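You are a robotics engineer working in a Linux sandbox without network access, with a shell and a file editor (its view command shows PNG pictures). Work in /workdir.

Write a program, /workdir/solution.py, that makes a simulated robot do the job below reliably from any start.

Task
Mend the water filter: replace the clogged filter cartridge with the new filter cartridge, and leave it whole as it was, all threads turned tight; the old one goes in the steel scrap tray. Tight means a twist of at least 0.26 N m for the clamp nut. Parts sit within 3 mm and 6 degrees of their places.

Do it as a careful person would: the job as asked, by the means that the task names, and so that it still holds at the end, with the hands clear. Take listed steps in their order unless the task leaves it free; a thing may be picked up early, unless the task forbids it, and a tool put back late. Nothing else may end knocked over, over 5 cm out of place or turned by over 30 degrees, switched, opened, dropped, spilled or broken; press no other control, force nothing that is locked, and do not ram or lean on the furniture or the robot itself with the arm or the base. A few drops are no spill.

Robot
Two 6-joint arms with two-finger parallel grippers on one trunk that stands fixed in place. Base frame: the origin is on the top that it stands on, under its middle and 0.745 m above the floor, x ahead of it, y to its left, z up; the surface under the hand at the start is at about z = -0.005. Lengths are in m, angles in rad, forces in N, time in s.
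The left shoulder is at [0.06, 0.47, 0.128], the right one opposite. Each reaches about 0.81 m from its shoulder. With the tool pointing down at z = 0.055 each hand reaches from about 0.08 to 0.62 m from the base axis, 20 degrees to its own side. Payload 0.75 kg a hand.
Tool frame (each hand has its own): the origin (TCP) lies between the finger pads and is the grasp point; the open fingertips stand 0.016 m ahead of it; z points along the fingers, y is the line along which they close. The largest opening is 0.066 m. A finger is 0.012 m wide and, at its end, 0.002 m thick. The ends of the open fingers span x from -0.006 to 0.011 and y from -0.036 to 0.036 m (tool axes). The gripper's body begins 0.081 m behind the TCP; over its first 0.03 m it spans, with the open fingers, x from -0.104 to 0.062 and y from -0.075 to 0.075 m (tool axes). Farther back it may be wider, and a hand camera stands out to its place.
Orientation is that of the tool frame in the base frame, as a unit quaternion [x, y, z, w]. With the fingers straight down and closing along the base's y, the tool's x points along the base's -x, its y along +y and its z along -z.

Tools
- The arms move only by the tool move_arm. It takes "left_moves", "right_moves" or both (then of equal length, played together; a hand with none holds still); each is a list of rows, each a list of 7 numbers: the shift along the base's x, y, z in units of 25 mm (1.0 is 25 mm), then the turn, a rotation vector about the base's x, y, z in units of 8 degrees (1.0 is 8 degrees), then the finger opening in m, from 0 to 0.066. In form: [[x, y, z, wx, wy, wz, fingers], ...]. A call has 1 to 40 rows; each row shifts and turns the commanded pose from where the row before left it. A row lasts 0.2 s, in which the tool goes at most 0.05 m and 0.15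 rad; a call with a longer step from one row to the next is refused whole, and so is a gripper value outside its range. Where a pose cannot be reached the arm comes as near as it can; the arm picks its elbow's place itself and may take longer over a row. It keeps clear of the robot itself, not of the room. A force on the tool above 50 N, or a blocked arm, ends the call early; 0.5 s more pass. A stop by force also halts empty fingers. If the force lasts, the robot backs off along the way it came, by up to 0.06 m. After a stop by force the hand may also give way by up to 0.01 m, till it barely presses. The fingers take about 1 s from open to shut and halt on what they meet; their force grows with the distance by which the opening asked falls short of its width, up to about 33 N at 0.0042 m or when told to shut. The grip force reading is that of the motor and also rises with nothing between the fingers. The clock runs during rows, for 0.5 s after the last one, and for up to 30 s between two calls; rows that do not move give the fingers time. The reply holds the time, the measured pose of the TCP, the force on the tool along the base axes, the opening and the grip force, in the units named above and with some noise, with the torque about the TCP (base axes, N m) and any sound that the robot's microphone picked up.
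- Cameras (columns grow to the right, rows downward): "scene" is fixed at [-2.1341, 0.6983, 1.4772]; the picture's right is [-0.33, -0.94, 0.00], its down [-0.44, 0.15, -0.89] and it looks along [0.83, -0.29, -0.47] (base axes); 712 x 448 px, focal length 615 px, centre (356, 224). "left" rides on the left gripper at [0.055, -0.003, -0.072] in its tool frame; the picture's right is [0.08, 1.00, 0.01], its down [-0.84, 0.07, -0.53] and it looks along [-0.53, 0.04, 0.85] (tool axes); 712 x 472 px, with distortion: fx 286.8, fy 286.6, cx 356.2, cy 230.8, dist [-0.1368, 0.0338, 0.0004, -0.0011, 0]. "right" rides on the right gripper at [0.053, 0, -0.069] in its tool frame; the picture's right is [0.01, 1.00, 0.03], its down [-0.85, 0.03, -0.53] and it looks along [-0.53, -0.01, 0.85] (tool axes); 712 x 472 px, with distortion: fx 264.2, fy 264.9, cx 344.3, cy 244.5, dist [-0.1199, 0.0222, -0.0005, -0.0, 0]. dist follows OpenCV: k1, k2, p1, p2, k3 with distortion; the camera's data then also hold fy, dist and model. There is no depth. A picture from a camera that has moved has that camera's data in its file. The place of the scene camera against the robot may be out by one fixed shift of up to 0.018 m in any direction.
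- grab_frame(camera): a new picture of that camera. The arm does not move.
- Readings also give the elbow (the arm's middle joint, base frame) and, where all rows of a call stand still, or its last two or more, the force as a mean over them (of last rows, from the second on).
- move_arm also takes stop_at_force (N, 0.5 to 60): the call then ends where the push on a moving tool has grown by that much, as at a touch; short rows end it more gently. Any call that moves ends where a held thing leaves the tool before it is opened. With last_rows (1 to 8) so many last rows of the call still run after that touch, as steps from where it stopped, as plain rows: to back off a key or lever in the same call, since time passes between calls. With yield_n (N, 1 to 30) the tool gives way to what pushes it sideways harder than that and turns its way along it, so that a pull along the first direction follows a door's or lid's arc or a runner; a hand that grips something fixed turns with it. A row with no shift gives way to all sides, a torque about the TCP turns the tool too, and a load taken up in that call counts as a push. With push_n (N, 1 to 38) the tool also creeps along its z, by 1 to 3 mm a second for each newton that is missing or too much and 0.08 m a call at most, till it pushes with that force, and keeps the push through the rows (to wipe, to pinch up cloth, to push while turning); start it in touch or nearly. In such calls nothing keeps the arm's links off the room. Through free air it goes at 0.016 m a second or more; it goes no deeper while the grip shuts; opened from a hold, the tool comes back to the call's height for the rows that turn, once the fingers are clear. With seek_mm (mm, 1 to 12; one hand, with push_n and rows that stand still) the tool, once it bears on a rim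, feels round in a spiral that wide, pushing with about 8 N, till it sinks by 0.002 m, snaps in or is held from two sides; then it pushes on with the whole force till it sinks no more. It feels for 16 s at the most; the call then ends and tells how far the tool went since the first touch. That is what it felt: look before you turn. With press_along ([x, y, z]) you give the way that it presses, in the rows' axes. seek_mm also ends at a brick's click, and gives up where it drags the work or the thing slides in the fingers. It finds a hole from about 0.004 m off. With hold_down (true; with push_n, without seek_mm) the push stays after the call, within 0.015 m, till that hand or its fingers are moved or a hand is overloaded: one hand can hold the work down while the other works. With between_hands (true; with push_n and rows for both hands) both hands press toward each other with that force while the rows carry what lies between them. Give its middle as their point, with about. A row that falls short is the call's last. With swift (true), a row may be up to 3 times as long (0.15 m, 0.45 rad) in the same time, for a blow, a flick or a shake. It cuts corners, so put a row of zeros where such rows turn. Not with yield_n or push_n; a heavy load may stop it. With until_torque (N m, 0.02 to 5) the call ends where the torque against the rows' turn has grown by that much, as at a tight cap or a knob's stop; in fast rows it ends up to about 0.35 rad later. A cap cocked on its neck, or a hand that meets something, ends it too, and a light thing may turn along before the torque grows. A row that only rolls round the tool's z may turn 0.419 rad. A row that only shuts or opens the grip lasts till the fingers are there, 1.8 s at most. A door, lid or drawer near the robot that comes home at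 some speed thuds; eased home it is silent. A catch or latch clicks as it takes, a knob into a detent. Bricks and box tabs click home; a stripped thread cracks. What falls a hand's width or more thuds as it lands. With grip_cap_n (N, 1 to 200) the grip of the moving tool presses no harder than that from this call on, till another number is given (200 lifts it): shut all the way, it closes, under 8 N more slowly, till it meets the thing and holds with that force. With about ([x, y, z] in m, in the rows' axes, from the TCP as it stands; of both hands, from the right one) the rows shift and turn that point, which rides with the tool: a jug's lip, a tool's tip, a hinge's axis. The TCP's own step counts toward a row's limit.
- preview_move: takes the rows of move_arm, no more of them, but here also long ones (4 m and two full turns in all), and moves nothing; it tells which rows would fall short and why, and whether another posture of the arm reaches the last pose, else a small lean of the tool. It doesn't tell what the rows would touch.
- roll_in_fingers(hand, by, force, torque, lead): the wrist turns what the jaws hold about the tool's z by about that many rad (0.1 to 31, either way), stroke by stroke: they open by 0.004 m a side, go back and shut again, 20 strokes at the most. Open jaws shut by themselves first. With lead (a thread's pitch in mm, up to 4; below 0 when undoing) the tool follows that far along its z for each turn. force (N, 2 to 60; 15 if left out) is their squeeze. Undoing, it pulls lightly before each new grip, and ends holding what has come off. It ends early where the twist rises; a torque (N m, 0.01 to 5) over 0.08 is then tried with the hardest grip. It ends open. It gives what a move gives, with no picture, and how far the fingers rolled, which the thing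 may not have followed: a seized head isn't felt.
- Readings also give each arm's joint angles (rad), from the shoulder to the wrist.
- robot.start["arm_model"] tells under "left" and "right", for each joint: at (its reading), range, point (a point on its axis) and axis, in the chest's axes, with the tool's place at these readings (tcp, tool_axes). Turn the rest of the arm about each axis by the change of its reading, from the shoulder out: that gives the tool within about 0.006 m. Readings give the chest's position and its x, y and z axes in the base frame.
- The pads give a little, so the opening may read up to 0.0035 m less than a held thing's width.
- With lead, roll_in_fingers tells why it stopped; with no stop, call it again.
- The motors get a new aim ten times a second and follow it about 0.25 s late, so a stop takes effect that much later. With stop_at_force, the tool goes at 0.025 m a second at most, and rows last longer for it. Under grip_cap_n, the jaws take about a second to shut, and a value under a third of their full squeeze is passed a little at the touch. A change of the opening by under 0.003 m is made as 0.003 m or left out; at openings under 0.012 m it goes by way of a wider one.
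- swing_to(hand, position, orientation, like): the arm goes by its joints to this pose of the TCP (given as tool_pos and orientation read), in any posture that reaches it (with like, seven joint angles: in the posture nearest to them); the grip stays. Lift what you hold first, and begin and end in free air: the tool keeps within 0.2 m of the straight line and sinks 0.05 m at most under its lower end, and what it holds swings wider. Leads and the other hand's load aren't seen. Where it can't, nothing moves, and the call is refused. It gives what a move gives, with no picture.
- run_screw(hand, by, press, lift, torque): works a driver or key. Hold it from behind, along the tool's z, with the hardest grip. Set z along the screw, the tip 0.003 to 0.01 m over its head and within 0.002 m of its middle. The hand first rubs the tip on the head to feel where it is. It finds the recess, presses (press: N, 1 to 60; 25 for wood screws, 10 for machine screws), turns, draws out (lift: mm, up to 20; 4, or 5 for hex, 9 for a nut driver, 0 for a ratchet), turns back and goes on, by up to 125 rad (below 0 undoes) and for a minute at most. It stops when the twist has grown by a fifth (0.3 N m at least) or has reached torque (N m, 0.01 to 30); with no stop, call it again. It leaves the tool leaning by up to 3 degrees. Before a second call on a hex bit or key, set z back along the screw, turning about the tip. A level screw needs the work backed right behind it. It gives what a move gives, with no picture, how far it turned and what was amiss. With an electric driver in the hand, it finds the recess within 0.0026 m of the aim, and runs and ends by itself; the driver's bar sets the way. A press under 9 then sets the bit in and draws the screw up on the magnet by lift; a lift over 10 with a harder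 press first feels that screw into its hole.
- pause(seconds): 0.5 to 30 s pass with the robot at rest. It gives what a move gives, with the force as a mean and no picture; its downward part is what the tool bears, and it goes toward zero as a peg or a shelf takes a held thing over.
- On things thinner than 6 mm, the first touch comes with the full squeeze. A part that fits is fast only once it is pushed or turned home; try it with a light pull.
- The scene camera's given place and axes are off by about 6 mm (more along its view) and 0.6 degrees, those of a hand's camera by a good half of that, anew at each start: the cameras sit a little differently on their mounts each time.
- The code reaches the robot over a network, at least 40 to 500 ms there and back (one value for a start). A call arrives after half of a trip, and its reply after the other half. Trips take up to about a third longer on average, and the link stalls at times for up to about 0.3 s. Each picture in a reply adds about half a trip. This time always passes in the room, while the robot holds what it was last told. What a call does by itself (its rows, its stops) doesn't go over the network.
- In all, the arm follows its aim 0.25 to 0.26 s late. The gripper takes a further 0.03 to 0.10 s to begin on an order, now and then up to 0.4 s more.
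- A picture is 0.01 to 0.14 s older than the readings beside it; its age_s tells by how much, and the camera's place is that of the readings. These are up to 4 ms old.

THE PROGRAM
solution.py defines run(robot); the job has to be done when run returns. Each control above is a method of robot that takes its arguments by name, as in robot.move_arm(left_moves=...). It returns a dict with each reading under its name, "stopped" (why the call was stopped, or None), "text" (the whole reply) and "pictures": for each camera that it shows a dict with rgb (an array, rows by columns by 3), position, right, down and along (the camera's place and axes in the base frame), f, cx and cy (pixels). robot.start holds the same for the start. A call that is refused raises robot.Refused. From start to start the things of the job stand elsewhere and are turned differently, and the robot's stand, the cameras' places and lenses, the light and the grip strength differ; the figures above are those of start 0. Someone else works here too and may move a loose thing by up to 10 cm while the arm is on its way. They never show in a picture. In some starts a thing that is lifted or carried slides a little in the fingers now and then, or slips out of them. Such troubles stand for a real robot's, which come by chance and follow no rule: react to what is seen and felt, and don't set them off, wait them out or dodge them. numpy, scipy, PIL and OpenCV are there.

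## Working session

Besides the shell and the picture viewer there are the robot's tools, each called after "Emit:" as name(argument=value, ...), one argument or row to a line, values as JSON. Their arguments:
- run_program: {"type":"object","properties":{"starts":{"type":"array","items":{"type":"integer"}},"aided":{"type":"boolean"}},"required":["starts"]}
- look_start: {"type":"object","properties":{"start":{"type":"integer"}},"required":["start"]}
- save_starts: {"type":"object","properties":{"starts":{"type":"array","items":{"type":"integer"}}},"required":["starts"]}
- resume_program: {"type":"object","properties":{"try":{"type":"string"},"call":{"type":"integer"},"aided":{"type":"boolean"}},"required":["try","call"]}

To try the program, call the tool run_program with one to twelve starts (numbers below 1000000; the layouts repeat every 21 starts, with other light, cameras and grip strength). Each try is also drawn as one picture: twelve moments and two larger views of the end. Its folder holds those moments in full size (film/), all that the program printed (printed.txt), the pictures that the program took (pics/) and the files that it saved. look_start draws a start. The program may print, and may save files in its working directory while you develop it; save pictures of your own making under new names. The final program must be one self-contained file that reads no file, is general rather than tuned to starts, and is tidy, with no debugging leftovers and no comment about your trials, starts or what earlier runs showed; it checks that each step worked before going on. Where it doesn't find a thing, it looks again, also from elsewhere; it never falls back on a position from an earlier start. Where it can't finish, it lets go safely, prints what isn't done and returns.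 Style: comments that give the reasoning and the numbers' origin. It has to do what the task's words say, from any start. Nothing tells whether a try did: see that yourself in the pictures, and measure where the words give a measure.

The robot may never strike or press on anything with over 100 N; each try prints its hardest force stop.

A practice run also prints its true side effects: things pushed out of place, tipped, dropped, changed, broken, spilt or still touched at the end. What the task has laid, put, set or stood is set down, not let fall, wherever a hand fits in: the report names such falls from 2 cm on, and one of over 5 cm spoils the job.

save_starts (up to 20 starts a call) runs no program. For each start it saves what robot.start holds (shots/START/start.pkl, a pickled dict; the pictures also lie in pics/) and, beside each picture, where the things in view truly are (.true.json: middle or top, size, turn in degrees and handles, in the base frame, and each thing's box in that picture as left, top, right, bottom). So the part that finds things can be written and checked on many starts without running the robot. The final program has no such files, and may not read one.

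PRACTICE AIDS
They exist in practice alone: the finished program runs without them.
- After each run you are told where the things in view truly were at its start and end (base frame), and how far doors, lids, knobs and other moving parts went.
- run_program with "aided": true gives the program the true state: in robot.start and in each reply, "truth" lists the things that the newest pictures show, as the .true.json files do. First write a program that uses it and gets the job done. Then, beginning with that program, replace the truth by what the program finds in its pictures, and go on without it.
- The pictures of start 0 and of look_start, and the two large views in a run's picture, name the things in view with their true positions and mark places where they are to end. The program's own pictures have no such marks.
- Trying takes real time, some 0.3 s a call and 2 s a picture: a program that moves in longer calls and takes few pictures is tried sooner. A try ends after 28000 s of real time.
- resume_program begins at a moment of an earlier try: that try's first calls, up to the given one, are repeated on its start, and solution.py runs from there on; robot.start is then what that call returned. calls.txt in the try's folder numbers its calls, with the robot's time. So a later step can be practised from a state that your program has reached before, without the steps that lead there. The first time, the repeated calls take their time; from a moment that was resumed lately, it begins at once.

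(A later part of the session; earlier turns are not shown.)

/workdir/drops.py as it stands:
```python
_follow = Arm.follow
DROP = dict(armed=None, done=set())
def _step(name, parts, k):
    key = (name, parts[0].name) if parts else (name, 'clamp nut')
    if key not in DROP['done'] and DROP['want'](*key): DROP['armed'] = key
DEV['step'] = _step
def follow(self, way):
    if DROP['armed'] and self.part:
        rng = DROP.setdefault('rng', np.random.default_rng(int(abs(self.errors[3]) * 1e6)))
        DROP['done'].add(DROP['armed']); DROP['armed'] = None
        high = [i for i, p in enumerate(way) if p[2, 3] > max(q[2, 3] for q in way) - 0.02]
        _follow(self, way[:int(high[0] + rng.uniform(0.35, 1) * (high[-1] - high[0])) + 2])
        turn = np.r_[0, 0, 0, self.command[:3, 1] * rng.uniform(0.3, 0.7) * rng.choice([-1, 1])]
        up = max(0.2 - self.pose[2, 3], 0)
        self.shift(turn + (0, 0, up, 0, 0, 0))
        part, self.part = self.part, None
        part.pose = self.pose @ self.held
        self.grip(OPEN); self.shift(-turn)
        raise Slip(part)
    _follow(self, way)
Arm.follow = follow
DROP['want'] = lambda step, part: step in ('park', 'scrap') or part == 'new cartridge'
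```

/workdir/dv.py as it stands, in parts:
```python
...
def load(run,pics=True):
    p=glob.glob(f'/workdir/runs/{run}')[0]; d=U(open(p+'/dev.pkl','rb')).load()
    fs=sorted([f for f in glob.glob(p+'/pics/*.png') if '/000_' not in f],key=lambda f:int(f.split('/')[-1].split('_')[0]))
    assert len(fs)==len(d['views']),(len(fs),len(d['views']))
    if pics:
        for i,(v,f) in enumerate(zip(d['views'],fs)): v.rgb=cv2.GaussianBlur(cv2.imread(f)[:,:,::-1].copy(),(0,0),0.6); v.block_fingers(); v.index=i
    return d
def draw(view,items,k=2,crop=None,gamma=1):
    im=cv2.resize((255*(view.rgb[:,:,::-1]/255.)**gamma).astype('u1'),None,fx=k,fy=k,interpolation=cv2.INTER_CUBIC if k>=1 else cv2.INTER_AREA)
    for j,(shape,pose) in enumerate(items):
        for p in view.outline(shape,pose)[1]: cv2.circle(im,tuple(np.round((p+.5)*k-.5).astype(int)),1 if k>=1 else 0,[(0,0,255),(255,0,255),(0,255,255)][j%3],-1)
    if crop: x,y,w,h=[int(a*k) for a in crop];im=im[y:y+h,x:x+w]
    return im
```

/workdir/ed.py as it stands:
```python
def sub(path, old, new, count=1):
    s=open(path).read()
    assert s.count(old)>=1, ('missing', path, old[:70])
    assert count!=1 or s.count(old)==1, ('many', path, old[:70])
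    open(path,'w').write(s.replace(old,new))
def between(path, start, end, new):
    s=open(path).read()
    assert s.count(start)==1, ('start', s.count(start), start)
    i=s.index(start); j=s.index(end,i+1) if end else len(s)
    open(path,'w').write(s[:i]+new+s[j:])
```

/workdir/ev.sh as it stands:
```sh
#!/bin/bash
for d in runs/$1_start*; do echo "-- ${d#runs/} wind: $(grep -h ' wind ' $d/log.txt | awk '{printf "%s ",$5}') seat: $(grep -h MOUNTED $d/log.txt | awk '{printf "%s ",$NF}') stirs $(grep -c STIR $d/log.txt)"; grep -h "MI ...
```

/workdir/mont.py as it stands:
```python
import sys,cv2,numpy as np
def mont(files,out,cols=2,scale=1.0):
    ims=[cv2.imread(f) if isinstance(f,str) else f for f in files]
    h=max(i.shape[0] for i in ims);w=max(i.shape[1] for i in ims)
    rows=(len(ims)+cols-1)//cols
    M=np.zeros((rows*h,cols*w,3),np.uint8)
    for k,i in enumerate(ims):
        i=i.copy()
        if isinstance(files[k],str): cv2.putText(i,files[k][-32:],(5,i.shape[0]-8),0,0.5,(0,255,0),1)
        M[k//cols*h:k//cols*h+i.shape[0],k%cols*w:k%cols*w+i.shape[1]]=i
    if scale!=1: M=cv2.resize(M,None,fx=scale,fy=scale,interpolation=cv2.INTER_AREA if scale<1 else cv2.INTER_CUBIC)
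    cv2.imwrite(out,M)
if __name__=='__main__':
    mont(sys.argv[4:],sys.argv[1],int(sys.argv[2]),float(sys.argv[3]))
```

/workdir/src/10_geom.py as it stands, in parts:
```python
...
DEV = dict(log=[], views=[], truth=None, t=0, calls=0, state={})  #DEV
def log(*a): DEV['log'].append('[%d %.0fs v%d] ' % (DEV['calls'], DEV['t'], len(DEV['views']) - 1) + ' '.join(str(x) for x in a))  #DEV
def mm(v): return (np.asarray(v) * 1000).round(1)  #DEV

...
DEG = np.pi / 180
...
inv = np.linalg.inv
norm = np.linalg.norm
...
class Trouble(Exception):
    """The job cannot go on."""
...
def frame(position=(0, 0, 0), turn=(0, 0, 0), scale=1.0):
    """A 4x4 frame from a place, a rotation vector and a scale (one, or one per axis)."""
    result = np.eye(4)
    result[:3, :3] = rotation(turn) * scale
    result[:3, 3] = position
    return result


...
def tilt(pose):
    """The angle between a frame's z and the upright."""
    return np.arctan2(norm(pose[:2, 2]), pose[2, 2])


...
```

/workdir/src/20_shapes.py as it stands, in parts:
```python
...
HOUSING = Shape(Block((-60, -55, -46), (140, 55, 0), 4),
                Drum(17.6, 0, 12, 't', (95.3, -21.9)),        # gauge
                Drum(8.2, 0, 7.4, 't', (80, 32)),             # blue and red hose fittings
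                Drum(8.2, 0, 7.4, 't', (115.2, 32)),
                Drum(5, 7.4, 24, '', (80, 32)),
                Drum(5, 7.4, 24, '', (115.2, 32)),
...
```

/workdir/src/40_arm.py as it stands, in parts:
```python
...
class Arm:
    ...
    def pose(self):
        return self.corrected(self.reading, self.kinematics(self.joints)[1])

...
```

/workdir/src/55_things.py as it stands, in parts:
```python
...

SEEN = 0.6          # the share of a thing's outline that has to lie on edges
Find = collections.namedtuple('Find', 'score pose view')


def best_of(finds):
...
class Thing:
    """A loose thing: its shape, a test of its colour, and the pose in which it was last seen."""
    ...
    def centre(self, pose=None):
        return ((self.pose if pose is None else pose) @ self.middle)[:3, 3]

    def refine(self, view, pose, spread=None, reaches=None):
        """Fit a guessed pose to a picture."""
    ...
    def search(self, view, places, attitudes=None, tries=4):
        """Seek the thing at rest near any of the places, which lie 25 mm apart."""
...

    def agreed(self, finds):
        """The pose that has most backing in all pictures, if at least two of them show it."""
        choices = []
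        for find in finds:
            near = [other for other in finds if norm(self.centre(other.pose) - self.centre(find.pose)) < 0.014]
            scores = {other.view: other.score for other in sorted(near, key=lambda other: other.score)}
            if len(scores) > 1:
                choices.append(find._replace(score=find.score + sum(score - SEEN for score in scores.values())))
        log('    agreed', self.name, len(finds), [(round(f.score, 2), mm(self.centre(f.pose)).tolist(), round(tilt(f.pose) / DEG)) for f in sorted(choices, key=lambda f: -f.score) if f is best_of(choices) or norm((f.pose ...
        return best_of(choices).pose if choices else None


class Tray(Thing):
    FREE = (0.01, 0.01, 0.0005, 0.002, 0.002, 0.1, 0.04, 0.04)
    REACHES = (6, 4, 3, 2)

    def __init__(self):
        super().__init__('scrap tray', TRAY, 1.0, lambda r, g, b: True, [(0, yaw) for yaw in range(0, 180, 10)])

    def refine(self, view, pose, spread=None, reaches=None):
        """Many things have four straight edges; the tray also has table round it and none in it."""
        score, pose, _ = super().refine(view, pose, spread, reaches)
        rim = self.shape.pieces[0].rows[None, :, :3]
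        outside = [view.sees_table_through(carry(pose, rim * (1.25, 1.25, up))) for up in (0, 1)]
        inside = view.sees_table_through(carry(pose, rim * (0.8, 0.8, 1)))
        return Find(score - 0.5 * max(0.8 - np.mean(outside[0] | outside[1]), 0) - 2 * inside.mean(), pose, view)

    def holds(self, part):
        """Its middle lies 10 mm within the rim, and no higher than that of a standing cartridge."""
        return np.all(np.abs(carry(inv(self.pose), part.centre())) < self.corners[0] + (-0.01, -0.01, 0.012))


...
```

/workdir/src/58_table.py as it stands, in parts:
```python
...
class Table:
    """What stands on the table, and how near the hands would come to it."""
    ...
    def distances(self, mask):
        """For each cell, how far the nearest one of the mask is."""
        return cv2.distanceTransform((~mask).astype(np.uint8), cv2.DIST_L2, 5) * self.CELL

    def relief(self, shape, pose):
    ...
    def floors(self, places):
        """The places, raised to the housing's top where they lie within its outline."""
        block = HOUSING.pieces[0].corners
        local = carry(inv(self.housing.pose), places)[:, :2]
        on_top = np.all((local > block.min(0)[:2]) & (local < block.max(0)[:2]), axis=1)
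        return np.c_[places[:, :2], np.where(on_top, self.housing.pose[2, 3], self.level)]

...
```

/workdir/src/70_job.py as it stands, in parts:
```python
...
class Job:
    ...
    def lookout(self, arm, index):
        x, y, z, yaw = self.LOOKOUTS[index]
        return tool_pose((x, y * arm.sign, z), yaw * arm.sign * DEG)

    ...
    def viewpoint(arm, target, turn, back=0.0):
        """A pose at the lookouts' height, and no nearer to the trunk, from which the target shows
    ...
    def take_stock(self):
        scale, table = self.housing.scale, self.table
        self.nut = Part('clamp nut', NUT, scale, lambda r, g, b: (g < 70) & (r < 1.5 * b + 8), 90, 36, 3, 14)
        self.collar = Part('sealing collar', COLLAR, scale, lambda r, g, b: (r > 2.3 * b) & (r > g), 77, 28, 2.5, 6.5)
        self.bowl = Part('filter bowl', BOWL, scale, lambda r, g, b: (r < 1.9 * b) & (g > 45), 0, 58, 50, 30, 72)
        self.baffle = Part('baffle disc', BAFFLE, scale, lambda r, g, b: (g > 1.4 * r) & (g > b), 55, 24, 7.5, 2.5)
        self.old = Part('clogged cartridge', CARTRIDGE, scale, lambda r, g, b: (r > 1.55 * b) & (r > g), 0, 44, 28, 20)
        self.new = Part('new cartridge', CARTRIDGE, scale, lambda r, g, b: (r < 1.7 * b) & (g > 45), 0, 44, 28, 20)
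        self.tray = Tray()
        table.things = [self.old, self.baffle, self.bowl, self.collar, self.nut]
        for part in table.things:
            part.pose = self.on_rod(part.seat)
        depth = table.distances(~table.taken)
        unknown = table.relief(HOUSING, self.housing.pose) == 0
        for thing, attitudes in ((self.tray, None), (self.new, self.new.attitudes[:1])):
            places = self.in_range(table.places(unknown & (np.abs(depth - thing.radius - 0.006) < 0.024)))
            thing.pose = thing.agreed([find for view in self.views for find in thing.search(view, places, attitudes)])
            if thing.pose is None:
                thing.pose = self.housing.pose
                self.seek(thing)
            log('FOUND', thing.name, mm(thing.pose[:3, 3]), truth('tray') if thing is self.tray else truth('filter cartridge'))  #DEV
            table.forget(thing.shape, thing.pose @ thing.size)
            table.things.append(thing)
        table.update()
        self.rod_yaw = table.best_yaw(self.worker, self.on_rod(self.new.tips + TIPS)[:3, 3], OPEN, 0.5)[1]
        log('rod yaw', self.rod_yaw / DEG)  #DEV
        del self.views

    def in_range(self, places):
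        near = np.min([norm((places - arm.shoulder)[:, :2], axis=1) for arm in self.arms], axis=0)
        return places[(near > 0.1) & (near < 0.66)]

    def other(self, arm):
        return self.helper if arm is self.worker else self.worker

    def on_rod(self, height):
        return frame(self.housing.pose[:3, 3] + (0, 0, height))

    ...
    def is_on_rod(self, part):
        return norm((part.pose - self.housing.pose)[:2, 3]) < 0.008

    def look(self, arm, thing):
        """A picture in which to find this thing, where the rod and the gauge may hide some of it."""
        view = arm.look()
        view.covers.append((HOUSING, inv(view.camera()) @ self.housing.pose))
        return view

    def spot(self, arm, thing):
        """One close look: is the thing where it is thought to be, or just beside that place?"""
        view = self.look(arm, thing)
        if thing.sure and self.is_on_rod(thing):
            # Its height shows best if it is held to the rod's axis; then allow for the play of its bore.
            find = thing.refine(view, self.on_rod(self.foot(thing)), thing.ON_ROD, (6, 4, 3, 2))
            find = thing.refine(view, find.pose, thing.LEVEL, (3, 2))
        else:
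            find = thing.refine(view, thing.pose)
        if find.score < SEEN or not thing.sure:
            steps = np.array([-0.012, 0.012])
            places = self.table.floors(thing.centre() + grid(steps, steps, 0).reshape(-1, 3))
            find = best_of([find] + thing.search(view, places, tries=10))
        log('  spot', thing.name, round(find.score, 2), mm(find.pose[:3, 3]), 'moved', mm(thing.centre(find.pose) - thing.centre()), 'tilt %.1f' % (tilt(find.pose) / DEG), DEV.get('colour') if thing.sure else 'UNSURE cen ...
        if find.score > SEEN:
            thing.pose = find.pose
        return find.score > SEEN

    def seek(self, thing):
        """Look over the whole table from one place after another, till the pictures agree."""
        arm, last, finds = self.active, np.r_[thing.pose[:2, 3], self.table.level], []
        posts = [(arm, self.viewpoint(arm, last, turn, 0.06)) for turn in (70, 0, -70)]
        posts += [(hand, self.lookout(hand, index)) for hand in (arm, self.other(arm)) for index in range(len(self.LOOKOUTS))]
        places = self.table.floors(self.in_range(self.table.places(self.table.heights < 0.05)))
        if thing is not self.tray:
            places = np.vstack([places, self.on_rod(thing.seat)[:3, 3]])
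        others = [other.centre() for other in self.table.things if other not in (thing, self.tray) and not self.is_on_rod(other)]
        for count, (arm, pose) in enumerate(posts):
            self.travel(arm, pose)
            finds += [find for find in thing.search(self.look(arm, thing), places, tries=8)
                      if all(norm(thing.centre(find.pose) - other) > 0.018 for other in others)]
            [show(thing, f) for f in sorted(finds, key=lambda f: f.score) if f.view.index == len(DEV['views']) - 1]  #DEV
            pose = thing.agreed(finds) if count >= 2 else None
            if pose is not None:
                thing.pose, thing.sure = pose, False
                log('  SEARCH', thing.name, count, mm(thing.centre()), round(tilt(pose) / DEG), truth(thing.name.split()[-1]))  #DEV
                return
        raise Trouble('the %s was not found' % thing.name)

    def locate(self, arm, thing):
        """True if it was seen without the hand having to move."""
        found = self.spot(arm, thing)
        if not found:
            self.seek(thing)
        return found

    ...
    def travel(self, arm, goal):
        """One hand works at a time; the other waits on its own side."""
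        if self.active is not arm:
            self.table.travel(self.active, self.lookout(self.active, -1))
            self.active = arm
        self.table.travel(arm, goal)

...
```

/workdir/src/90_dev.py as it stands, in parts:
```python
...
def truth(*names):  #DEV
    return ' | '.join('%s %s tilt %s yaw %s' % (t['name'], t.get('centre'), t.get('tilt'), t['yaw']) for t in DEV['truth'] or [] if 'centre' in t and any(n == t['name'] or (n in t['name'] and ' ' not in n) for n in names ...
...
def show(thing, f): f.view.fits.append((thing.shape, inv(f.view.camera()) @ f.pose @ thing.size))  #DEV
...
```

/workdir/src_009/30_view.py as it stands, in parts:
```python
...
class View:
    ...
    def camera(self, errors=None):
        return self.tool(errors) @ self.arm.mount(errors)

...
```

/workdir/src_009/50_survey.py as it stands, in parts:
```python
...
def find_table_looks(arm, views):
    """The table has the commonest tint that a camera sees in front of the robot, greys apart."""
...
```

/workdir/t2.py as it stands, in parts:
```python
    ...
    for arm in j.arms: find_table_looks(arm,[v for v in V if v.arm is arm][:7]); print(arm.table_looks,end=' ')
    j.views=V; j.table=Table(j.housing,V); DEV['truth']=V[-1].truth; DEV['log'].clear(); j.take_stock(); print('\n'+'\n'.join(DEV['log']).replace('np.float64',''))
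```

```bash
cd /workdir && cat > t7.py <<'E'
import sys,dv
from dv import *
r=sys.argv[1]
d=load(r); j=d['state']['job']; V=d['views'][:20]
for arm in j.arms: find_table_looks(arm,[v for v in V if v.arm is arm][:7])
table=j.table=Table(j.housing,V); t=[t for t in V[-1].truth+V[0].truth+V[5].truth if 'tray' in t['name']][0]
tray=Tray(); depth = table.distances(~table.taken); unknown = table.relief(HOUSING, j.housing.pose) == 0
places = j.in_range(table.places(unknown & (np.abs(depth - tray.radius - 0.006) < 0.024)))
print(t['centre'],t['yaw'],t['size'],'near places',mm(places[norm(places[:,:2]-t['centre'][:2],axis=1)<0.04]))
ims=[]
for i,v in enumerate(V):
    p=frame((*t['centre'][:2],table.level),(0,0,t['yaw']*DEG))
    f=tray.refine(v,p,reaches=(10,6,4,3,2)); f0=Thing.refine(tray,v,p,reaches=(10,6,4,3,2))
    fs=tray.search(v,places)
    print(i,round(f.score,2),round(f0.score,2),mm(f.pose[:3,3]),[(round(x.score,2),mm(x.pose[:2,3]).tolist()) for x in fs])
    if f0.score>0: 
        im=draw(v,[(tray.shape,inv(v.camera())@f.pose)],0.7).copy(); cv2.putText(im,str(i),(5,15),0,0.5,(0,255,0),1); ims.append(im)
mont(ims[:9],'v/a.png',3)
E
python t7.py 009_start3 | sed 's/np.float64//g'
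```

```text
Traceback (most recent call last):
  File "/workdir/t7.py", line 9, in <module>
    print(t['centre'],t['yaw'],t['size'],'near places',mm(places[norm(places[:,:2]-t['centre'][:2],axis=1)<0.04]))
          ~^^^^^^^^^^
KeyError: 'centre'
```

View /workdir/v/a.png

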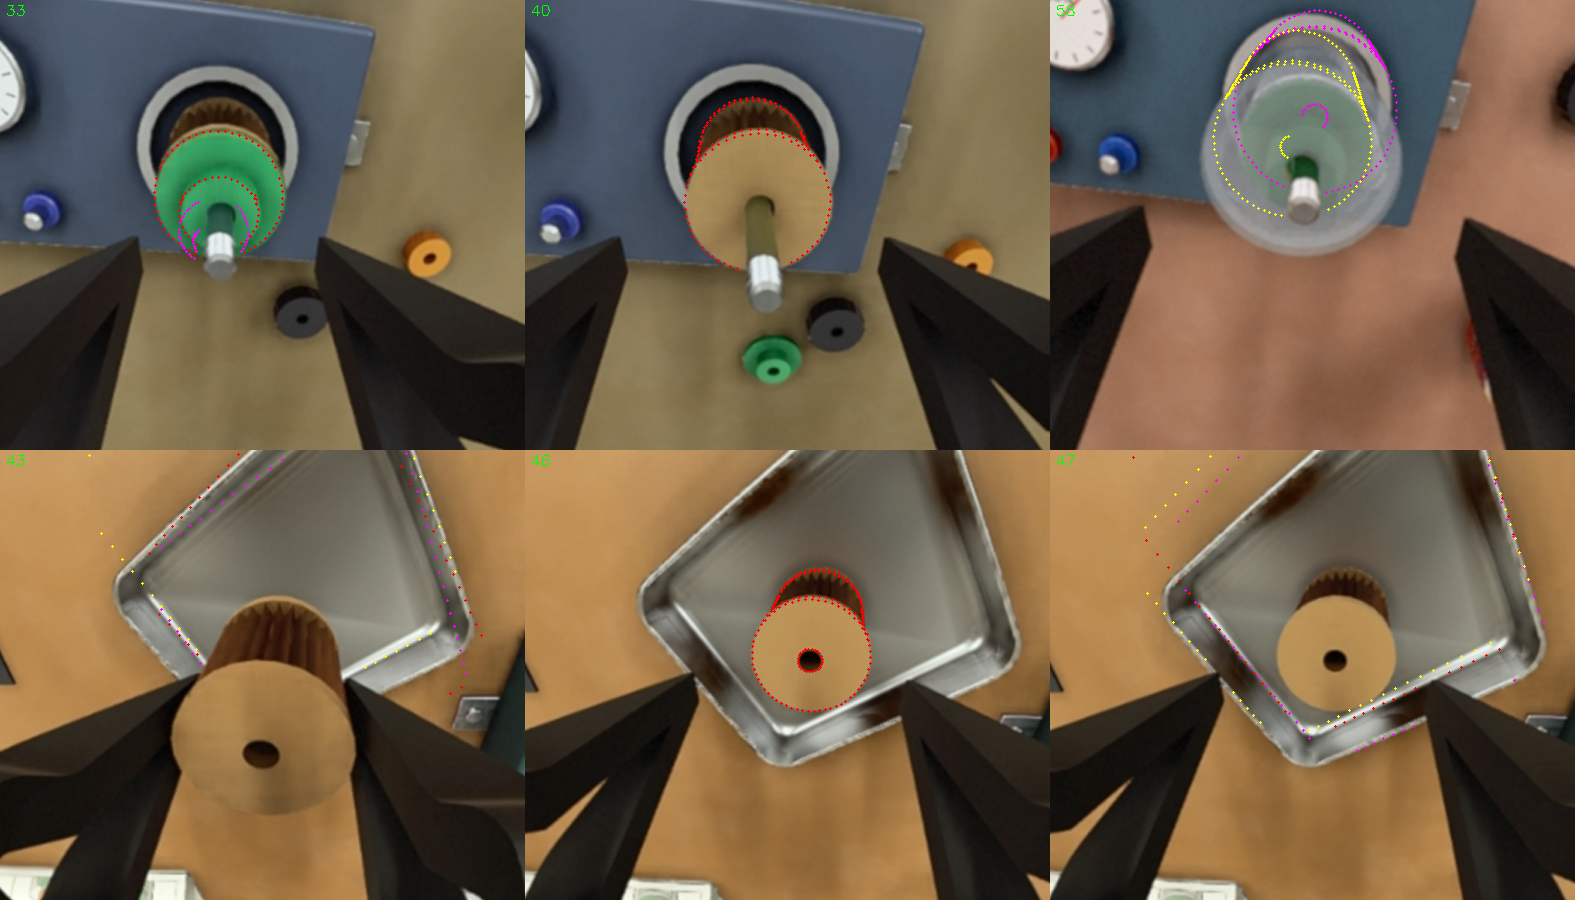

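```bash
cd /workdir && sed -i "s/if 'tray' in t\['name'\]\]/if 'tray' in t['name'] and 'centre' in t]/; s/t\['size'\]/t.get('size')/" t7.py && python t7.py 009_start3 | sed 's/np.float64//g'
```

```text
[0.024, -0.263, 0.006] -77.0 [0.132, 0.102, 0.031] near places [[   0.  -295.    -8.7]
 [   0.  -270.    -8.7]
 [   0.  -245.    -8.7]
 [  25.  -295.    -8.7]
 [  25.  -270.    -8.7]
 [  25.  -245.    -8.7]
 [  50.  -270.    -8.7]
 [  50.  -245.    -8.7]]
0 -0.37 0.0 [  24.  -263.    -8.7] []
1 -0.4 0.0 [  24.  -263.    -8.7] [((0.63), [341.3, -235.7])]
2 -0.39 0.0 [  24.  -263.    -8.7] []
3 -0.27 0.0 [  24.  -263.    -8.7] []
4 0.83 1.0 [  26.5 -266.8   -8.8] [((0.8), [29.4, -264.6]), ((0.69), [32.7, -278.9])]
5 0.76 1.0 [  21.2 -267.7   -8.7] [((0.73), [14.2, -269.4])]
6 -0.4 0.0 [  24.  -263.    -8.7] [((0.63), [345.6, -229.0])]
7 -0.29 0.0 [  24.  -263.    -8.7] []
8 -0.33 0.0 [  24.  -263.    -8.7] [((0.66), [408.6, -197.3])]
9 -0.4 0.0 [  24.  -263.    -8.7] [((0.61), [344.6, -207.3])]
10 -0.28 0.0 [  24.  -263.    -8.7] [((0.71), [-95.4, -396.1]), ((0.67), [-94.5, -385.5])]
11 0.57 0.91 [  27.  -264.3   -8.7] []
12 -0.4 0.0 [  24.  -263.    -8.7] []
13 -0.4 0.0 [  24.  -263.    -8.7] []
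14 -0.38 0.0 [  24.  -263.    -8.7] []
15 -0.4 0.0 [  24.  -263.    -8.7] []
16 -0.4 0.0 [  24.  -263.    -8.7] []
17 0.53 0.89 [  28.6 -263.1   -8.8] []
18 -0.38 0.0 [  24.  -263.    -8.7] []
19 -0.32 0.0 [  24.  -263.    -8.7] []
```

View /workdir/v/a.png

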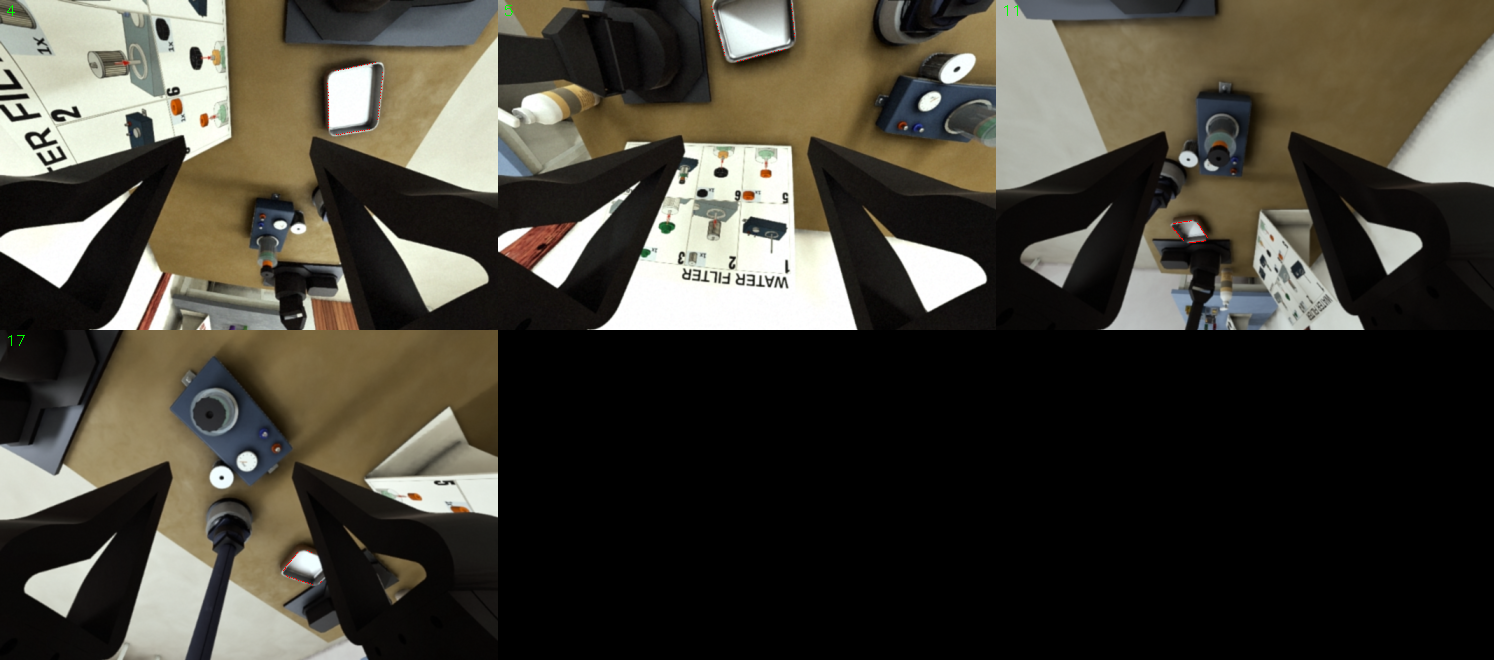

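```bash
cd /workdir && python - <<'E'
from ed import *
between('src/55_things.py','    def agreed(self, finds):','class Tray','''    def backed(self, finds):
        """The finds, best first, each with its score raised by all pictures that show the same place."""
        ranked = []
        for find in finds:
            scores = {other.view: other.score for other in sorted(finds, key=lambda other: other.score)
                      if norm(self.centre(other.pose) - self.centre(find.pose)) < max(0.014, 0.4 * self.radius)}
            ranked.append(find._replace(score=find.score + sum(score - SEEN for score in scores.values())))
        return sorted(ranked, key=lambda find: -find.score)


''')
between('src/70_job.py','    def seek(self, thing):','    def locate','''    def seek(self, thing, finds=()):
        """Look closely where the thing was, then over the whole table from one lookout after another,
        and closely again at whatever may be it, till several pictures agree."""
        finds, checked = list(finds), []
        lookouts = [(arm, self.lookout(arm, index))
                    for arm in (self.active, self.other(self.active)) for index in range(len(self.LOOKOUTS))]
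        places = self.table.floors(self.in_range(self.table.places(self.table.heights < 0.05)))
        if thing is not self.tray:
            places = np.vstack([places, self.on_rod(thing.seat)[:3, 3]])
        others = [other.centre() for other in self.table.things
                  if other not in (thing, self.tray) and not self.is_on_rod(other)]
        while True:
            ranked = thing.backed(finds)
            leads = [thing.centre(find.pose) for find in ranked if find.score > LIKELY]
            log('    leads', [(round(float(f.score), 2), mm(thing.centre(f.pose)).tolist(), round(tilt(f.pose) / DEG)) for f in ranked if f is ranked[0] or norm((f.pose - ranked[0].pose)[:2, 3]) > 0.07][:2])  #DEV
            if thing.pose is not None:
                leads.insert(0, thing.centre())
            leads = [lead for lead in leads if all(norm((lead - other)[:2]) > 0.05 for other in checked)]
            if ranked and ranked[0].score > (CERTAIN if leads or lookouts else LIKELY):
                thing.pose, thing.sure = ranked[0].pose, False
                log('  SEARCH', thing.name, len(checked), len(lookouts), round(ranked[0].score, 2), mm(thing.centre()), round(tilt(thing.pose) / DEG), truth(thing.name.split()[-1]))  #DEV
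                return
            if leads:
                checked.append(np.r_[leads[0][:2], self.table.level])
                arm = min(self.arms, key=lambda hand: norm(hand.shoulder - leads[0]) - 0.15 * (hand is self.active))
                posts = [(arm, self.viewpoint(arm, checked[-1], turn, 0.06)) for turn in (70, 0, -70)]
            elif lookouts:
                posts = [lookouts.pop(0)]
            else:
                raise Trouble('the %s was not found' % thing.name)
            for arm, pose in posts:
                self.travel(arm, pose)
                finds += [find for find in thing.search(self.look(arm), places, tries=8)
                          if all(norm(thing.centre(find.pose) - other) > 0.018 for other in others)]
                [show(thing, f) for f in sorted(finds, key=lambda f: f.score) if f.view.index == len(DEV['views']) - 1]  #DEV

''')
sub('src/70_job.py','''            thing.pose = thing.agreed([find for view in self.views for find in thing.search(view, places, attitudes)])
            if thing.pose is None:
                thing.pose = self.housing.pose
                self.seek(thing)
''','''            self.seek(thing, [find for view in self.views for find in thing.search(view, places, attitudes)])
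''')
sub('src/70_job.py','''    def look(self, arm, thing):
        """A picture in which to find this thing, where the rod and the gauge may hide some of it."""''','''    def look(self, arm):
        """A picture in which to find a thing, where the rod and the gauge may hide some of it."""''')
sub('src/70_job.py','view = self.look(arm, thing)','view = self.look(arm)')
sub('src/55_things.py','''SEEN = 0.6          # the share of a thing's outline that has to lie on edges
''','''SEEN = 0.6          # the share of a thing's outline that has to lie on edges
LIKELY = 0.9        # the backing that one picture with a share of 0.75 gives
CERTAIN = 1.3       # and that of three such pictures or two clear ones
''')
E
./build.sh src/70_job.py drops.py; grep -n "sure" src/*.py | cut -c1-150
```

```text
src/20_shapes.py:104:    The figures (mm; y counts from the pad) were measured in the hand cameras' pictures."""
src/20_shapes.py:130:# The filter's shapes at their middle size, measured in hand camera pictures. All of them
src/40_arm.py:5:STIFFNESS = 2000    # N/m, measured by pressing on the table
src/55_things.py:27:        self.sure = True            # false while it has been seen from afar only
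src/70_job.py:117:        if thing.sure and self.is_on_rod(thing):
src/70_job.py:123:        if find.score < SEEN or not thing.sure:
src/70_job.py:127:        log('  spot', thing.name, round(find.score, 2), mm(find.pose[:3, 3]), 'moved', mm(thing.centre(find.pose) - thing.centre()),
src/70_job.py:151:                thing.pose, thing.sure = ranked[0].pose, False
src/70_job.py:176:        """Measure how the part sits in the fingers."""
src/70_job.py:348:        part.pose, part.sure = arm.pose @ arm.held, True
src/70_job.py:407:        """Lower the held part. Where it catches on an edge, stir it under light pressure till it drops;
src/70_job.py:511:            nut.pose, nut.sure = self.on_rod(foot), True
```

Emit:
run_program(
  starts=[0,1,3,7,8,11],
  aided=true,
)

```text
start 0: the program ran to its end; ended at 487 s after 200 calls; force stops 0; side effects: cool knob is still touched; picture: runs/010_start0/film.png
truly, at the start (base frame, m): filter cartridge middle [0.059, -0.102, 0.024], turned 166.0 degrees; baffle disc middle [0.19, 0.074, 0.108], turned -83.0 degrees; filter bowl middle [0.19, 0.074, 0.083], turned -83.0 degrees; sealing collar middle [0.19, 0.074, 0.13], turned -83.0 degrees; clamp nut middle [0.19, 0.074, 0.148], turned -101.0 degrees; clogged filter cartridge middle [0.19, 0.074, 0.071], turned -83.0 degrees; steel scrap tray top [0.331, -0.188, -0.001], turned 95.0 degrees; steel scrap tray middle [0.331, -0.188, 0.011], turned 95.0 degrees
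truly, at the end (base frame, m): filter cartridge middle [0.059, -0.102, 0.024], turned 166.0 degrees; baffle disc middle [0.19, 0.074, 0.108], turned -83.0 degrees; filter bowl middle [0.19, 0.074, 0.083], turned -83.0 degrees; sealing collar middle [0.19, 0.074, 0.13], turned -83.0 degrees; clamp nut middle [0.219, 0.295, 0.341], turned 113.0 degrees; clogged filter cartridge middle [0.19, 0.074, 0.071], turned -83.0 degrees; steel scrap tray top [0.331, -0.188, -0.001], turned 95.0 degrees; steel scrap tray middle [0.331, -0.188, 0.011], turned 95.0 degrees
<run_path>.Trouble: the fingers did not get round the clamp nut

start 1: the program ran to its end; ended at 267 s after 131 calls; force stops 0; side effects: none; picture: runs/010_start1/film.png
truly, at the start (base frame, m): filter cartridge middle [0.31, 0.006, 0.025], turned -33.0 degrees; baffle disc middle [0.155, 0.098, 0.102], turned -84.0 degrees; filter bowl middle [0.155, 0.098, 0.079], turned -84.0 degrees; clamp nut middle [0.155, 0.098, 0.137], turned -84.0 degrees; clogged filter cartridge middle [0.155, 0.098, 0.069], turned -84.0 degrees; steel scrap tray top [0.175, -0.184, 0.004], turned 138.0 degrees; steel scrap tray middle [0.175, -0.184, 0.015], turned 138.0 degrees; leaflet middle [0.433, -0.393, 0.124], turned -75.0 degrees
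truly, at the end (base frame, m): filter cartridge middle [0.31, 0.006, 0.025], turned -33.0 degrees; baffle disc middle [0.155, 0.098, 0.102], turned -84.0 degrees; filter bowl middle [0.155, 0.098, 0.079], turned -84.0 degrees; sealing collar middle [0.155, 0.098, 0.122], turned -84.0 degrees; clamp nut middle [0.125, 0.353, 0.009], turned -138.0 degrees; clogged filter cartridge middle [0.155, 0.098, 0.069], turned -84.0 degrees; steel scrap tray top [0.175, -0.184, 0.004], turned 138.0 degrees; steel scrap tray middle [0.175, -0.184, 0.015], turned 138.0 degrees; leaflet middle [0.433, -0.393, 0.124], turned -75.0 degrees
<run_path>.Trouble: the left hand fell short of its aim

start 3: the program ran to its end; ended at 1066 s after 392 calls; force stops 0; side effects: none; picture: runs/010_start3/film.png
truly, at the start (base frame, m): filter cartridge middle [0.087, 0.089, 0.018], turned 171.0 degrees; baffle disc middle [0.172, 0.167, 0.1], turned -95.0 degrees; filter bowl middle [0.172, 0.167, 0.075], turned -95.0 degrees; clamp nut middle [0.172, 0.167, 0.139], turned 38.0 degrees; clogged filter cartridge middle [0.172, 0.167, 0.064], turned -95.0 degrees; steel scrap tray top [0.024, -0.263, -0.005], turned -77.0 degrees; leaflet middle [0.381, -0.394, 0.133], turned -90.0 degrees; lotion bottle middle [0.141, -0.673, 0.081], turned -44.0 degrees
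truly, at the end (base frame, m): filter cartridge middle [0.087, 0.089, 0.018], turned 171.0 degrees; baffle disc middle [0.171, 0.167, 0.1], turned -96.0 degrees; filter bowl middle [0.043, 0.146, 0.02], turned 97.0 degrees; sealing collar middle [0.246, 0.304, -0.003], turned 22.0 degrees; clamp nut middle [0.291, 0.221, 0.001], turned 61.0 degrees; clogged filter cartridge middle [0.172, 0.167, 0.064], turned -96.0 degrees; steel scrap tray top [0.024, -0.263, -0.005], turned -77.0 degrees; steel scrap tray middle [0.024, -0.263, 0.006], turned -77.0 degrees; leaflet middle [0.381, -0.394, 0.133], turned -90.0 degrees
<run_path>.Trouble: the right hand cannot reach [ 0.14  -0.141  0.35 ]

start 7: the program ran to its end; ended at 2149 s after 845 calls; force stops 0; side effects: none; picture: runs/010_start7/film.png
truly, at the start (base frame, m): filter cartridge middle [0.182, -0.17, 0.025], turned 83.0 degrees; baffle disc middle [0.208, 0.102, 0.111], turned -96.0 degrees; filter bowl middle [0.208, 0.102, 0.085], turned -96.0 degrees; sealing collar middle [0.208, 0.102, 0.133], turned -96.0 degrees; clamp nut middle [0.208, 0.102, 0.152], turned 49.0 degrees; clogged filter cartridge middle [0.208, 0.102, 0.074], turned -96.0 degrees; steel scrap tray top [0.216, -0.341, -0.001], turned -110.0 degrees; steel scrap tray middle [0.216, -0.341, 0.009], turned -110.0 degrees; leaflet middle [0.4, -0.498, 0.133], turned -95.0 degrees
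truly, at the end (base frame, m): filter cartridge middle [0.182, -0.17, 0.025], turned 83.0 degrees; baffle disc middle [0.208, 0.102, 0.111], turned -96.0 degrees; filter bowl middle [0.208, 0.102, 0.085], turned -96.0 degrees; sealing collar middle [0.293, 0.204, 0.024], turned -111.0 degrees; clamp nut middle [0.291, 0.202, 0.006], turned 113.0 degrees; clogged filter cartridge middle [0.208, 0.102, 0.074], turned -96.0 degrees; steel scrap tray top [0.216, -0.341, -0.001], turned -110.0 degrees; steel scrap tray middle [0.216, -0.341, 0.009], turned -110.0 degrees
<run_path>.Trouble: the right hand fell short of its aim

start 8: the program ran to its end; ended at 677 s after 289 calls; force stops 0; side effects: none; picture: runs/010_start8/film.png
truly, at the start (base frame, m): filter cartridge middle [0.182, -0.064, 0.025], turned 60.0 degrees; baffle disc middle [0.122, 0.112, 0.103], turned -83.0 degrees; filter bowl middle [0.122, 0.112, 0.079], turned -83.0 degrees; sealing collar middle [0.122, 0.112, 0.122], turned -83.0 degrees; clamp nut middle [0.122, 0.112, 0.139], turned 26.0 degrees; clogged filter cartridge middle [0.122, 0.112, 0.069], turned -83.0 degrees; steel scrap tray top [0.054, -0.173, 0.002], turned -72.0 degrees; rose wax refill middle [0.342, -0.047, 0.052], turned -52.0 degrees; steel scrap tray middle [0.054, -0.173, 0.014], turned -72.0 degrees; leaflet middle [0.442, -0.362, 0.136], turned -103.0 degrees
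truly, at the end (base frame, m): filter cartridge middle [0.182, -0.064, 0.025], turned 60.0 degrees; baffle disc middle [0.122, 0.112, 0.103], turned -83.0 degrees; filter bowl middle [0.124, 0.258, 0.026], turned -79.0 degrees; sealing collar middle [0.267, 0.2, 0.005], turned -7.0 degrees; clamp nut middle [0.208, 0.22, 0.008], turned -39.0 degrees; clogged filter cartridge middle [0.122, 0.112, 0.069], turned -83.0 degrees; steel scrap tray top [0.054, -0.173, 0.002], turned -72.0 degrees; leaflet middle [0.442, -0.362, 0.136], turned -103.0 degrees; steel scrap tray middle [0.054, -0.173, 0.014], turned -72.0 degrees; rose wax refill middle [0.342, -0.047, 0.052], turned -52.0 degrees
<run_path>.Mishap: the left hand fell short of its aim

start 11: the program ran to its end; ended at 286 s after 128 calls; force stops 0; side effects: none; picture: runs/010_start11/film.png
truly, at the start (base frame, m): filter cartridge middle [0.122, 0.027, 0.022], turned 82.0 degrees; baffle disc middle [0.23, 0.121, 0.104], turned -97.0 degrees; filter bowl middle [0.23, 0.121, 0.079], turned -97.0 degrees; sealing collar middle [0.23, 0.121, 0.124], turned -97.0 degrees; clamp nut middle [0.23, 0.121, 0.14], turned -96.0 degrees; clogged filter cartridge middle [0.23, 0.121, 0.068], turned -97.0 degrees; steel scrap tray top [0.123, -0.153, -0.001], turned 99.0 degrees; leaflet middle [0.399, -0.475, 0.125], turned -105.0 degrees; after-wax oil bottle middle [0.22, -0.352, 0.049], turned 101.0 degrees
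truly, at the end (base frame, m): filter cartridge middle [0.122, 0.027, 0.022], turned 82.0 degrees; baffle disc middle [0.23, 0.121, 0.104], turned -97.0 degrees; filter bowl middle [0.229, 0.121, 0.079], turned -96.0 degrees; sealing collar middle [0.23, 0.121, 0.124], turned -96.0 degrees; clamp nut middle [0.115, 0.358, 0.009], turned -176.0 degrees; clogged filter cartridge middle [0.23, 0.121, 0.068], turned -97.0 degrees; steel scrap tray top [0.123, -0.153, -0.001], turned 99.0 degrees; steel scrap tray middle [0.123, -0.153, 0.011], turned 99.0 degrees
<run_path>.Trouble: the right hand fell short of its aim
```

```bash
cd /workdir && ./ev.sh 010 200 14
```

```text
-- 010_start0 wind:  seat:  stirs 0
[42 82s v19]   SEARCH scrap tray 0 14 5.16 [ 330.  -189.8   14.1] 0 steel scrap tray [0.331, -0.188, 0.011] tilt 0 yaw 95.0
[42 82s v19]   SEARCH new cartridge 0 14 4.8 [  59.2 -103.2   28.1] 1 filter cartridge [0.059, -0.102, 0.024] tilt 0 yaw 166.0 | clogged filter cartridge [0.19, 0.074, 0.071] tilt 0 yaw -83.0
[101 206s v22] MISHAP the clamp nut slipped out of the fingers
[117 244s v29]   SEARCH clamp nut 2 13 2.54 [291.6 430.   10.5] 180 clamp nut [0.289, 0.436, 0.005] tilt 180 yaw 113.0
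[119 252s v30]   spot clamp nut 0.96 [292.1 431.2  20.9] moved [0.8 1.2 0.1] tilt 178.1 UNSURE centre [292.5 431.2  10.6] clamp nut [0.289, 0.436, 0.005] tilt 180 yaw 113.0
[140 299s v33]   PASS clamp nut -177 0.73 [-2.3 -1.2 -2.6] [-1.   0.6  1.7] [ 0.932 -0.049  1.833  1.717  0.705 -1.874] [ 0.852 -0.204  1.988  1.798  0.703 -0.222]
[151 329s v33] MISHAP the fingers did not get round the clamp nut
[160 356s v35]   PASS clamp nut -177 0.71 [-1.3 -0.2 -2.6] [-1.   0.5  0.4] [ 0.929 -0.049  1.834  1.724  0.71  -1.883] [ 0.853 -0.208  1.988  1.785  0.695 -0.218]
[167 381s v35] MISHAP the fingers did not get round the clamp nut
[176 408s v37]   PASS clamp nut -177 0.73 [ 0.2  2.4 -3.2] [-1.1  0.6 -0.7] [ 0.932 -0.049  1.833  1.719  0.707 -1.876] [ 0.85  -0.204  1.984  1.789  0.7   -0.216]
[184 435s v37] MISHAP the fingers did not get round the clamp nut
[193 462s v39]   PASS clamp nut -177 0.74 [ 1.   2.4 -3. ] [-1.1  0.6 -1.1] [ 0.93  -0.051  1.834  1.716  0.71  -1.874] [ 0.857 -0.209  1.99   1.794  0.689 -0.222]
[200 487s v39] MISHAP the fingers did not get round the clamp nut
-- 010_start1 wind:  seat:  stirs 0
[42 75s v19]   SEARCH scrap tray 0 14 4.36 [ 179.4 -181.9   13.8] 0 steel scrap tray [0.175, -0.184, 0.015] tilt 0 yaw 138.0
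[42 75s v19]   SEARCH new cartridge 0 14 4.3 [311.8  11.1  26.4] 0 filter cartridge [0.31, 0.006, 0.025] tilt 0 yaw -33.0 | clogged filter cartridge [0.155, 0.098, 0.069] tilt 0 yaw -84.0
[105 205s v22] MISHAP the clamp nut slipped out of the fingers
[119 240s v28]   SEARCH clamp nut 2 14 2.01 [123.3 355.3   6.7] 0 clamp nut [0.125, 0.353, 0.009] tilt 0 yaw -138.0
[120 248s v28]   SHORT left [  2.8  -4.2 -39.4] [0.415  0.7772 0.5041] [ 0.1 -0.2  2.8]
[120 248s v28] MISHAP the left hand fell short of its aim
[123 253s v28]   SHORT left [ -0.4  -0.4 -38.8] [-0.0222 -0.2195  0.0509] [-0.4 -0.3  2.9]
[123 253s v28] MISHAP the left hand fell short of its aim
[126 258s v28]   SHORT left [  1.6   0.5 -39.7] [-0.0338 -0.0982  0.6331] [-0.1  0.7  2. ]
[126 258s v28] MISHAP the left hand fell short of its aim
[129 264s v28]   SHORT left [ -0.7  -1.  -38.3] [ 0.1366  0.2661 -0.0703] [1.3 0.5 2.1]
[129 264s v28] MISHAP the left hand fell short of its aim
-- 010_start11 wind:  seat:  stirs 0
[42 84s v19]   SEARCH scrap tray 0 14 4.33 [ 123.7 -157.7   12.7] 0 steel scrap tray [0.123, -0.153, 0.011] tilt 0 yaw 99.0
[42 84s v19]   SEARCH new cartridge 0 14 4.81 [124.4  22.8  27.7] 1 filter cartridge [0.122, 0.027, 0.022] tilt 0 yaw 82.0 | clogged filter cartridge [0.23, 0.121, 0.068] tilt 0 yaw -97.0
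[95 201s v22] MISHAP the clamp nut slipped out of the fingers
[116 261s v31]   SEARCH clamp nut 2 11 1.31 [-71.5  66.6  11.8] 90 clamp nut [0.115, 0.358, 0.009] tilt 43 yaw -176.0
[117 269s v31]   SHORT right [ -38.2  142.  -258.6] [ 0.5543  0.502  -1.9294] [ 2.7 -8.4 -6.2]
[117 269s v31] MISHAP the right hand fell short of its aim
[120 274s v31]   SHORT right [ -38.   140.7 -258.8] [ 0.6675  0.5221 -1.5946] [ 1.3 -8.3 -6.2]
[120 274s v31] MISHAP the right hand fell short of its aim
[123 278s v31]   SHORT right [ -37.9  140.1 -259.5] [ 0.868   0.6818 -1.5937] [ 2.  -7.5 -7.4]
[123 278s v31] MISHAP the right hand fell short of its aim
[126 283s v31]   SHORT right [ -38.1  138.3 -259.2] [ 0.3957  0.6988 -1.5914] [-0.6  4.9  4.8]
[126 283s v31] MISHAP the right hand fell short of its aim
-- 010_start3 wind:  seat:  stirs 0
[42 89s v19]   SEARCH scrap tray 0 14 1.35 [  32.8 -263.8    6.6] 0 steel scrap tray [0.024, -0.263, 0.006] tilt 0 yaw -77.0
[42 89s v19]   SEARCH new cartridge 0 14 4.75 [87.  86.7 20.5] 0 filter cartridge [0.087, 0.089, 0.018] tilt 0 yaw 171.0 | clogged filter cartridge [0.172, 0.167, 0.064] tilt 0 yaw -95.0
[90 204s v22] MISHAP the clamp nut slipped out of the fingers
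[98 224s v25]   SEARCH clamp nut 1 14 1.79 [571.9 413.2   2.5] 0 clamp nut [0.573, 0.415, 0.001] tilt 0 yaw 46.0
[100 235s v26]   spot clamp nut 0.93 [572.9 414.6  -5.2] moved [1.1 1.4 2.4] tilt 0.7 UNSURE centre [573.  414.6   4.8] clamp nut [0.573, 0.415, 0.001] tilt 0 yaw 46.0
[144 302s v31] MISHAP the sealing collar slipped out of the fingers
[152 318s v34]   SEARCH sealing collar 1 14 1.57 [438.4 398.4   1.6] 90 sealing collar [0.435, 0.399, 0.004] tilt 90 yaw -164.0
[154 324s v35]   spot sealing collar 1.0 [438.2 391.8   6.2] moved [-2.1 -0.4  4.6] tilt 90.5 UNSURE centre [436.3 398.    6.1] sealing collar [0.435, 0.399, 0.004] tilt 90 yaw -164.0
[175 373s v38]   PASS sealing collar 89 0.87 [0.3 0.2 1. ] [ 0.4 -0.3 -0. ] [1.035 0.133 1.18  0.354 1.182 2.609] [0.944 0.04  1.229 0.496 1.227 0.958]
[267 533s v47] MISHAP the filter bowl slipped out of the fingers
[288 636s v56]   SEARCH filter bowl 3 14 1.4 [187.3  23.6  86.5] 44 filter bowl [0.043, 0.146, 0.02] tilt 90 yaw 97.0
[291 652s v57]   spot filter bowl 0.22 [187.5   0.9  58.3] moved [1.9 2.9 0.6] tilt 41.9 UNSURE centre [189.2  26.6  87. ] filter bowl [0.043, 0.146, 0.02] tilt 90 yaw 97.0
[325 789s v73]   SEARCH filter bowl 5 13 1.73 [166.3 165.8  62.4] 179 filter bowl [0.043, 0.146, 0.02] tilt 90 yaw 97.0
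[327 801s v74]   spot filter bowl 0.26 [166.3 166.2  97.1] moved [ 1.4  2.2 -3.8] tilt 176.7 UNSURE centre [167.6 168.   58.6] filter bowl [0.043, 0.146, 0.02] tilt 90 yaw 97.0
-- 010_start7 wind:  seat:  stirs 0
[42 86s v19]   SEARCH scrap tray 0 14 3.07 [ 206.4 -342.2   12.3] 0 steel scrap tray [0.216, -0.341, 0.009] tilt 0 yaw -110.0
[42 86s v19]   SEARCH new cartridge 0 14 4.89 [ 174.7 -171.5   26.8] 7 filter cartridge [0.182, -0.17, 0.025] tilt 0 yaw 83.0 | clogged filter cartridge [0.208, 0.102, 0.074] tilt 0 yaw -96.0
[97 214s v22] MISHAP the clamp nut slipped out of the fingers
[111 254s v28]   SEARCH clamp nut 2 14 1.82 [297.3 291.2  18.2] 91 clamp nut [0.298, 0.294, 0.013] tilt 90 yaw 89.0
[113 264s v29]   spot clamp nut 0.84 [288.9 291.6  13.5] moved [ 2.2  0.5 -4.9] tilt 91.3 UNSURE centre [299.5 291.6  13.2] clamp nut [0.298, 0.294, 0.013] tilt 90 yaw 89.0
[135 313s v32]   PASS clamp nut -90 0.84 [ 0.6  0.4 -1.1] [-0.  0.  0.] [ 0.99   0.11   1.197  0.459  1.201 -0.52 ] [1.002 0.042 1.194 0.412 1.176 0.984]
[216 454s v41] MISHAP the sealing collar slipped out of the fingers
[242 511s v53]   SEARCH sealing collar 2 8 1.39 [308.7 200.6  12.9] 90 sealing collar [0.293, 0.204, 0.024] tilt 0 yaw -111.0
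[244 517s v54]   spot sealing collar 0.68 [293.2 191.3  18.8] moved [-15.5  -4.6  11. ] tilt 42.9 UNSURE centre [293.2 196.   23.9] sealing collar [0.293, 0.204, 0.024] tilt 0 yaw -111.0
[246 524s v55]   spot sealing collar 0.25 [293.4 197.8   5.4] moved [  0.2   6.5 -13.5] tilt 44.0 UNSURE centre [293.4 202.5  10.3] sealing collar [0.293, 0.204, 0.024] tilt 0 yaw -111.0
[261 562s v62]   SEARCH sealing collar 2 13 1.35 [298.5 240.4   5.1] 1 sealing collar [0.293, 0.204, 0.024] tilt 0 yaw -111.0
[264 574s v63]   spot sealing collar 0.09 [301.6 235.9  -1.8] moved [ 3.1 -4.7  0. ] tilt 1.3 UNSURE centre [301.6 235.8   5.1] sealing collar [0.293, 0.204, 0.024] tilt 0 yaw -111.0
[279 612s v70]   SEARCH sealing collar 2 13 1.32 [298.6 240.4   4.9] 1 sealing collar [0.293, 0.204, 0.024] tilt 0 yaw -111.0
[282 624s v71]   spot sealing collar 0.06 [300.  236.3  -1.8] moved [ 1.4 -4.2  0.2] tilt 0.9 UNSURE centre [300.  236.2   5.1] sealing collar [0.293, 0.204, 0.024] tilt 0 yaw -111.0
-- 010_start8 wind:  seat:  stirs 0
[42 76s v19]   SEARCH scrap tray 0 14 4.05 [  74.1 -169.    13.9] 0 steel scrap tray [0.054, -0.173, 0.014] tilt 0 yaw -72.0
[42 76s v19]   SEARCH new cartridge 0 14 6.18 [183.8 -65.2  27.1] 0 filter cartridge [0.182, -0.064, 0.025] tilt 0 yaw 60.0 | clogged filter cartridge [0.122, 0.112, 0.069] tilt 0 yaw -83.0
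[97 199s v22] MISHAP the clamp nut slipped out of the fingers
[105 214s v25]   SEARCH clamp nut 1 14 1.63 [ 259.9 -141.9   10.2] 178 clamp nut [0.257, -0.142, 0.008] tilt 180 yaw 100.0
[108 228s v26]   spot clamp nut 0.93 [ 260.2 -142.7   20.4] moved [ 0.3 -0.6  0.7] tilt 179.0 UNSURE centre [ 260.1 -142.5   10.9] clamp nut [0.257, -0.142, 0.008] tilt 180 yaw 100.0
[129 274s v29]   PASS clamp nut -178 0.74 [ 1.9  1.4 -0.6] [ 0.2  0.1 -0. ] [ 0.913 -0.058  1.841  1.81   0.696 -1.806] [ 0.869 -0.216  2.028  1.787  0.709 -0.283]
[180 355s v34] MISHAP the sealing collar slipped out of the fingers
[194 382s v40]   SEARCH sealing collar 2 14 2.0 [ 35.3 202.9   4.3] 0 sealing collar [0.033, 0.205, 0.005] tilt 0 yaw 113.0
[196 388s v41]   spot sealing collar 0.95 [ 35.2 203.1  -1.1] moved [-0.1  0.2  0.8] tilt 0.1 UNSURE centre [ 35.2 203.    5.1] sealing collar [0.033, 0.205, 0.005] tilt 0 yaw 113.0
[242 453s v46] MISHAP the filter bowl slipped out of the fingers
[289 677s v67]   SHORT left [  -0.2 -373.6  -31.1] [ 1.2475  1.8685 -1.3294] [1.4 2.  1.6]
```

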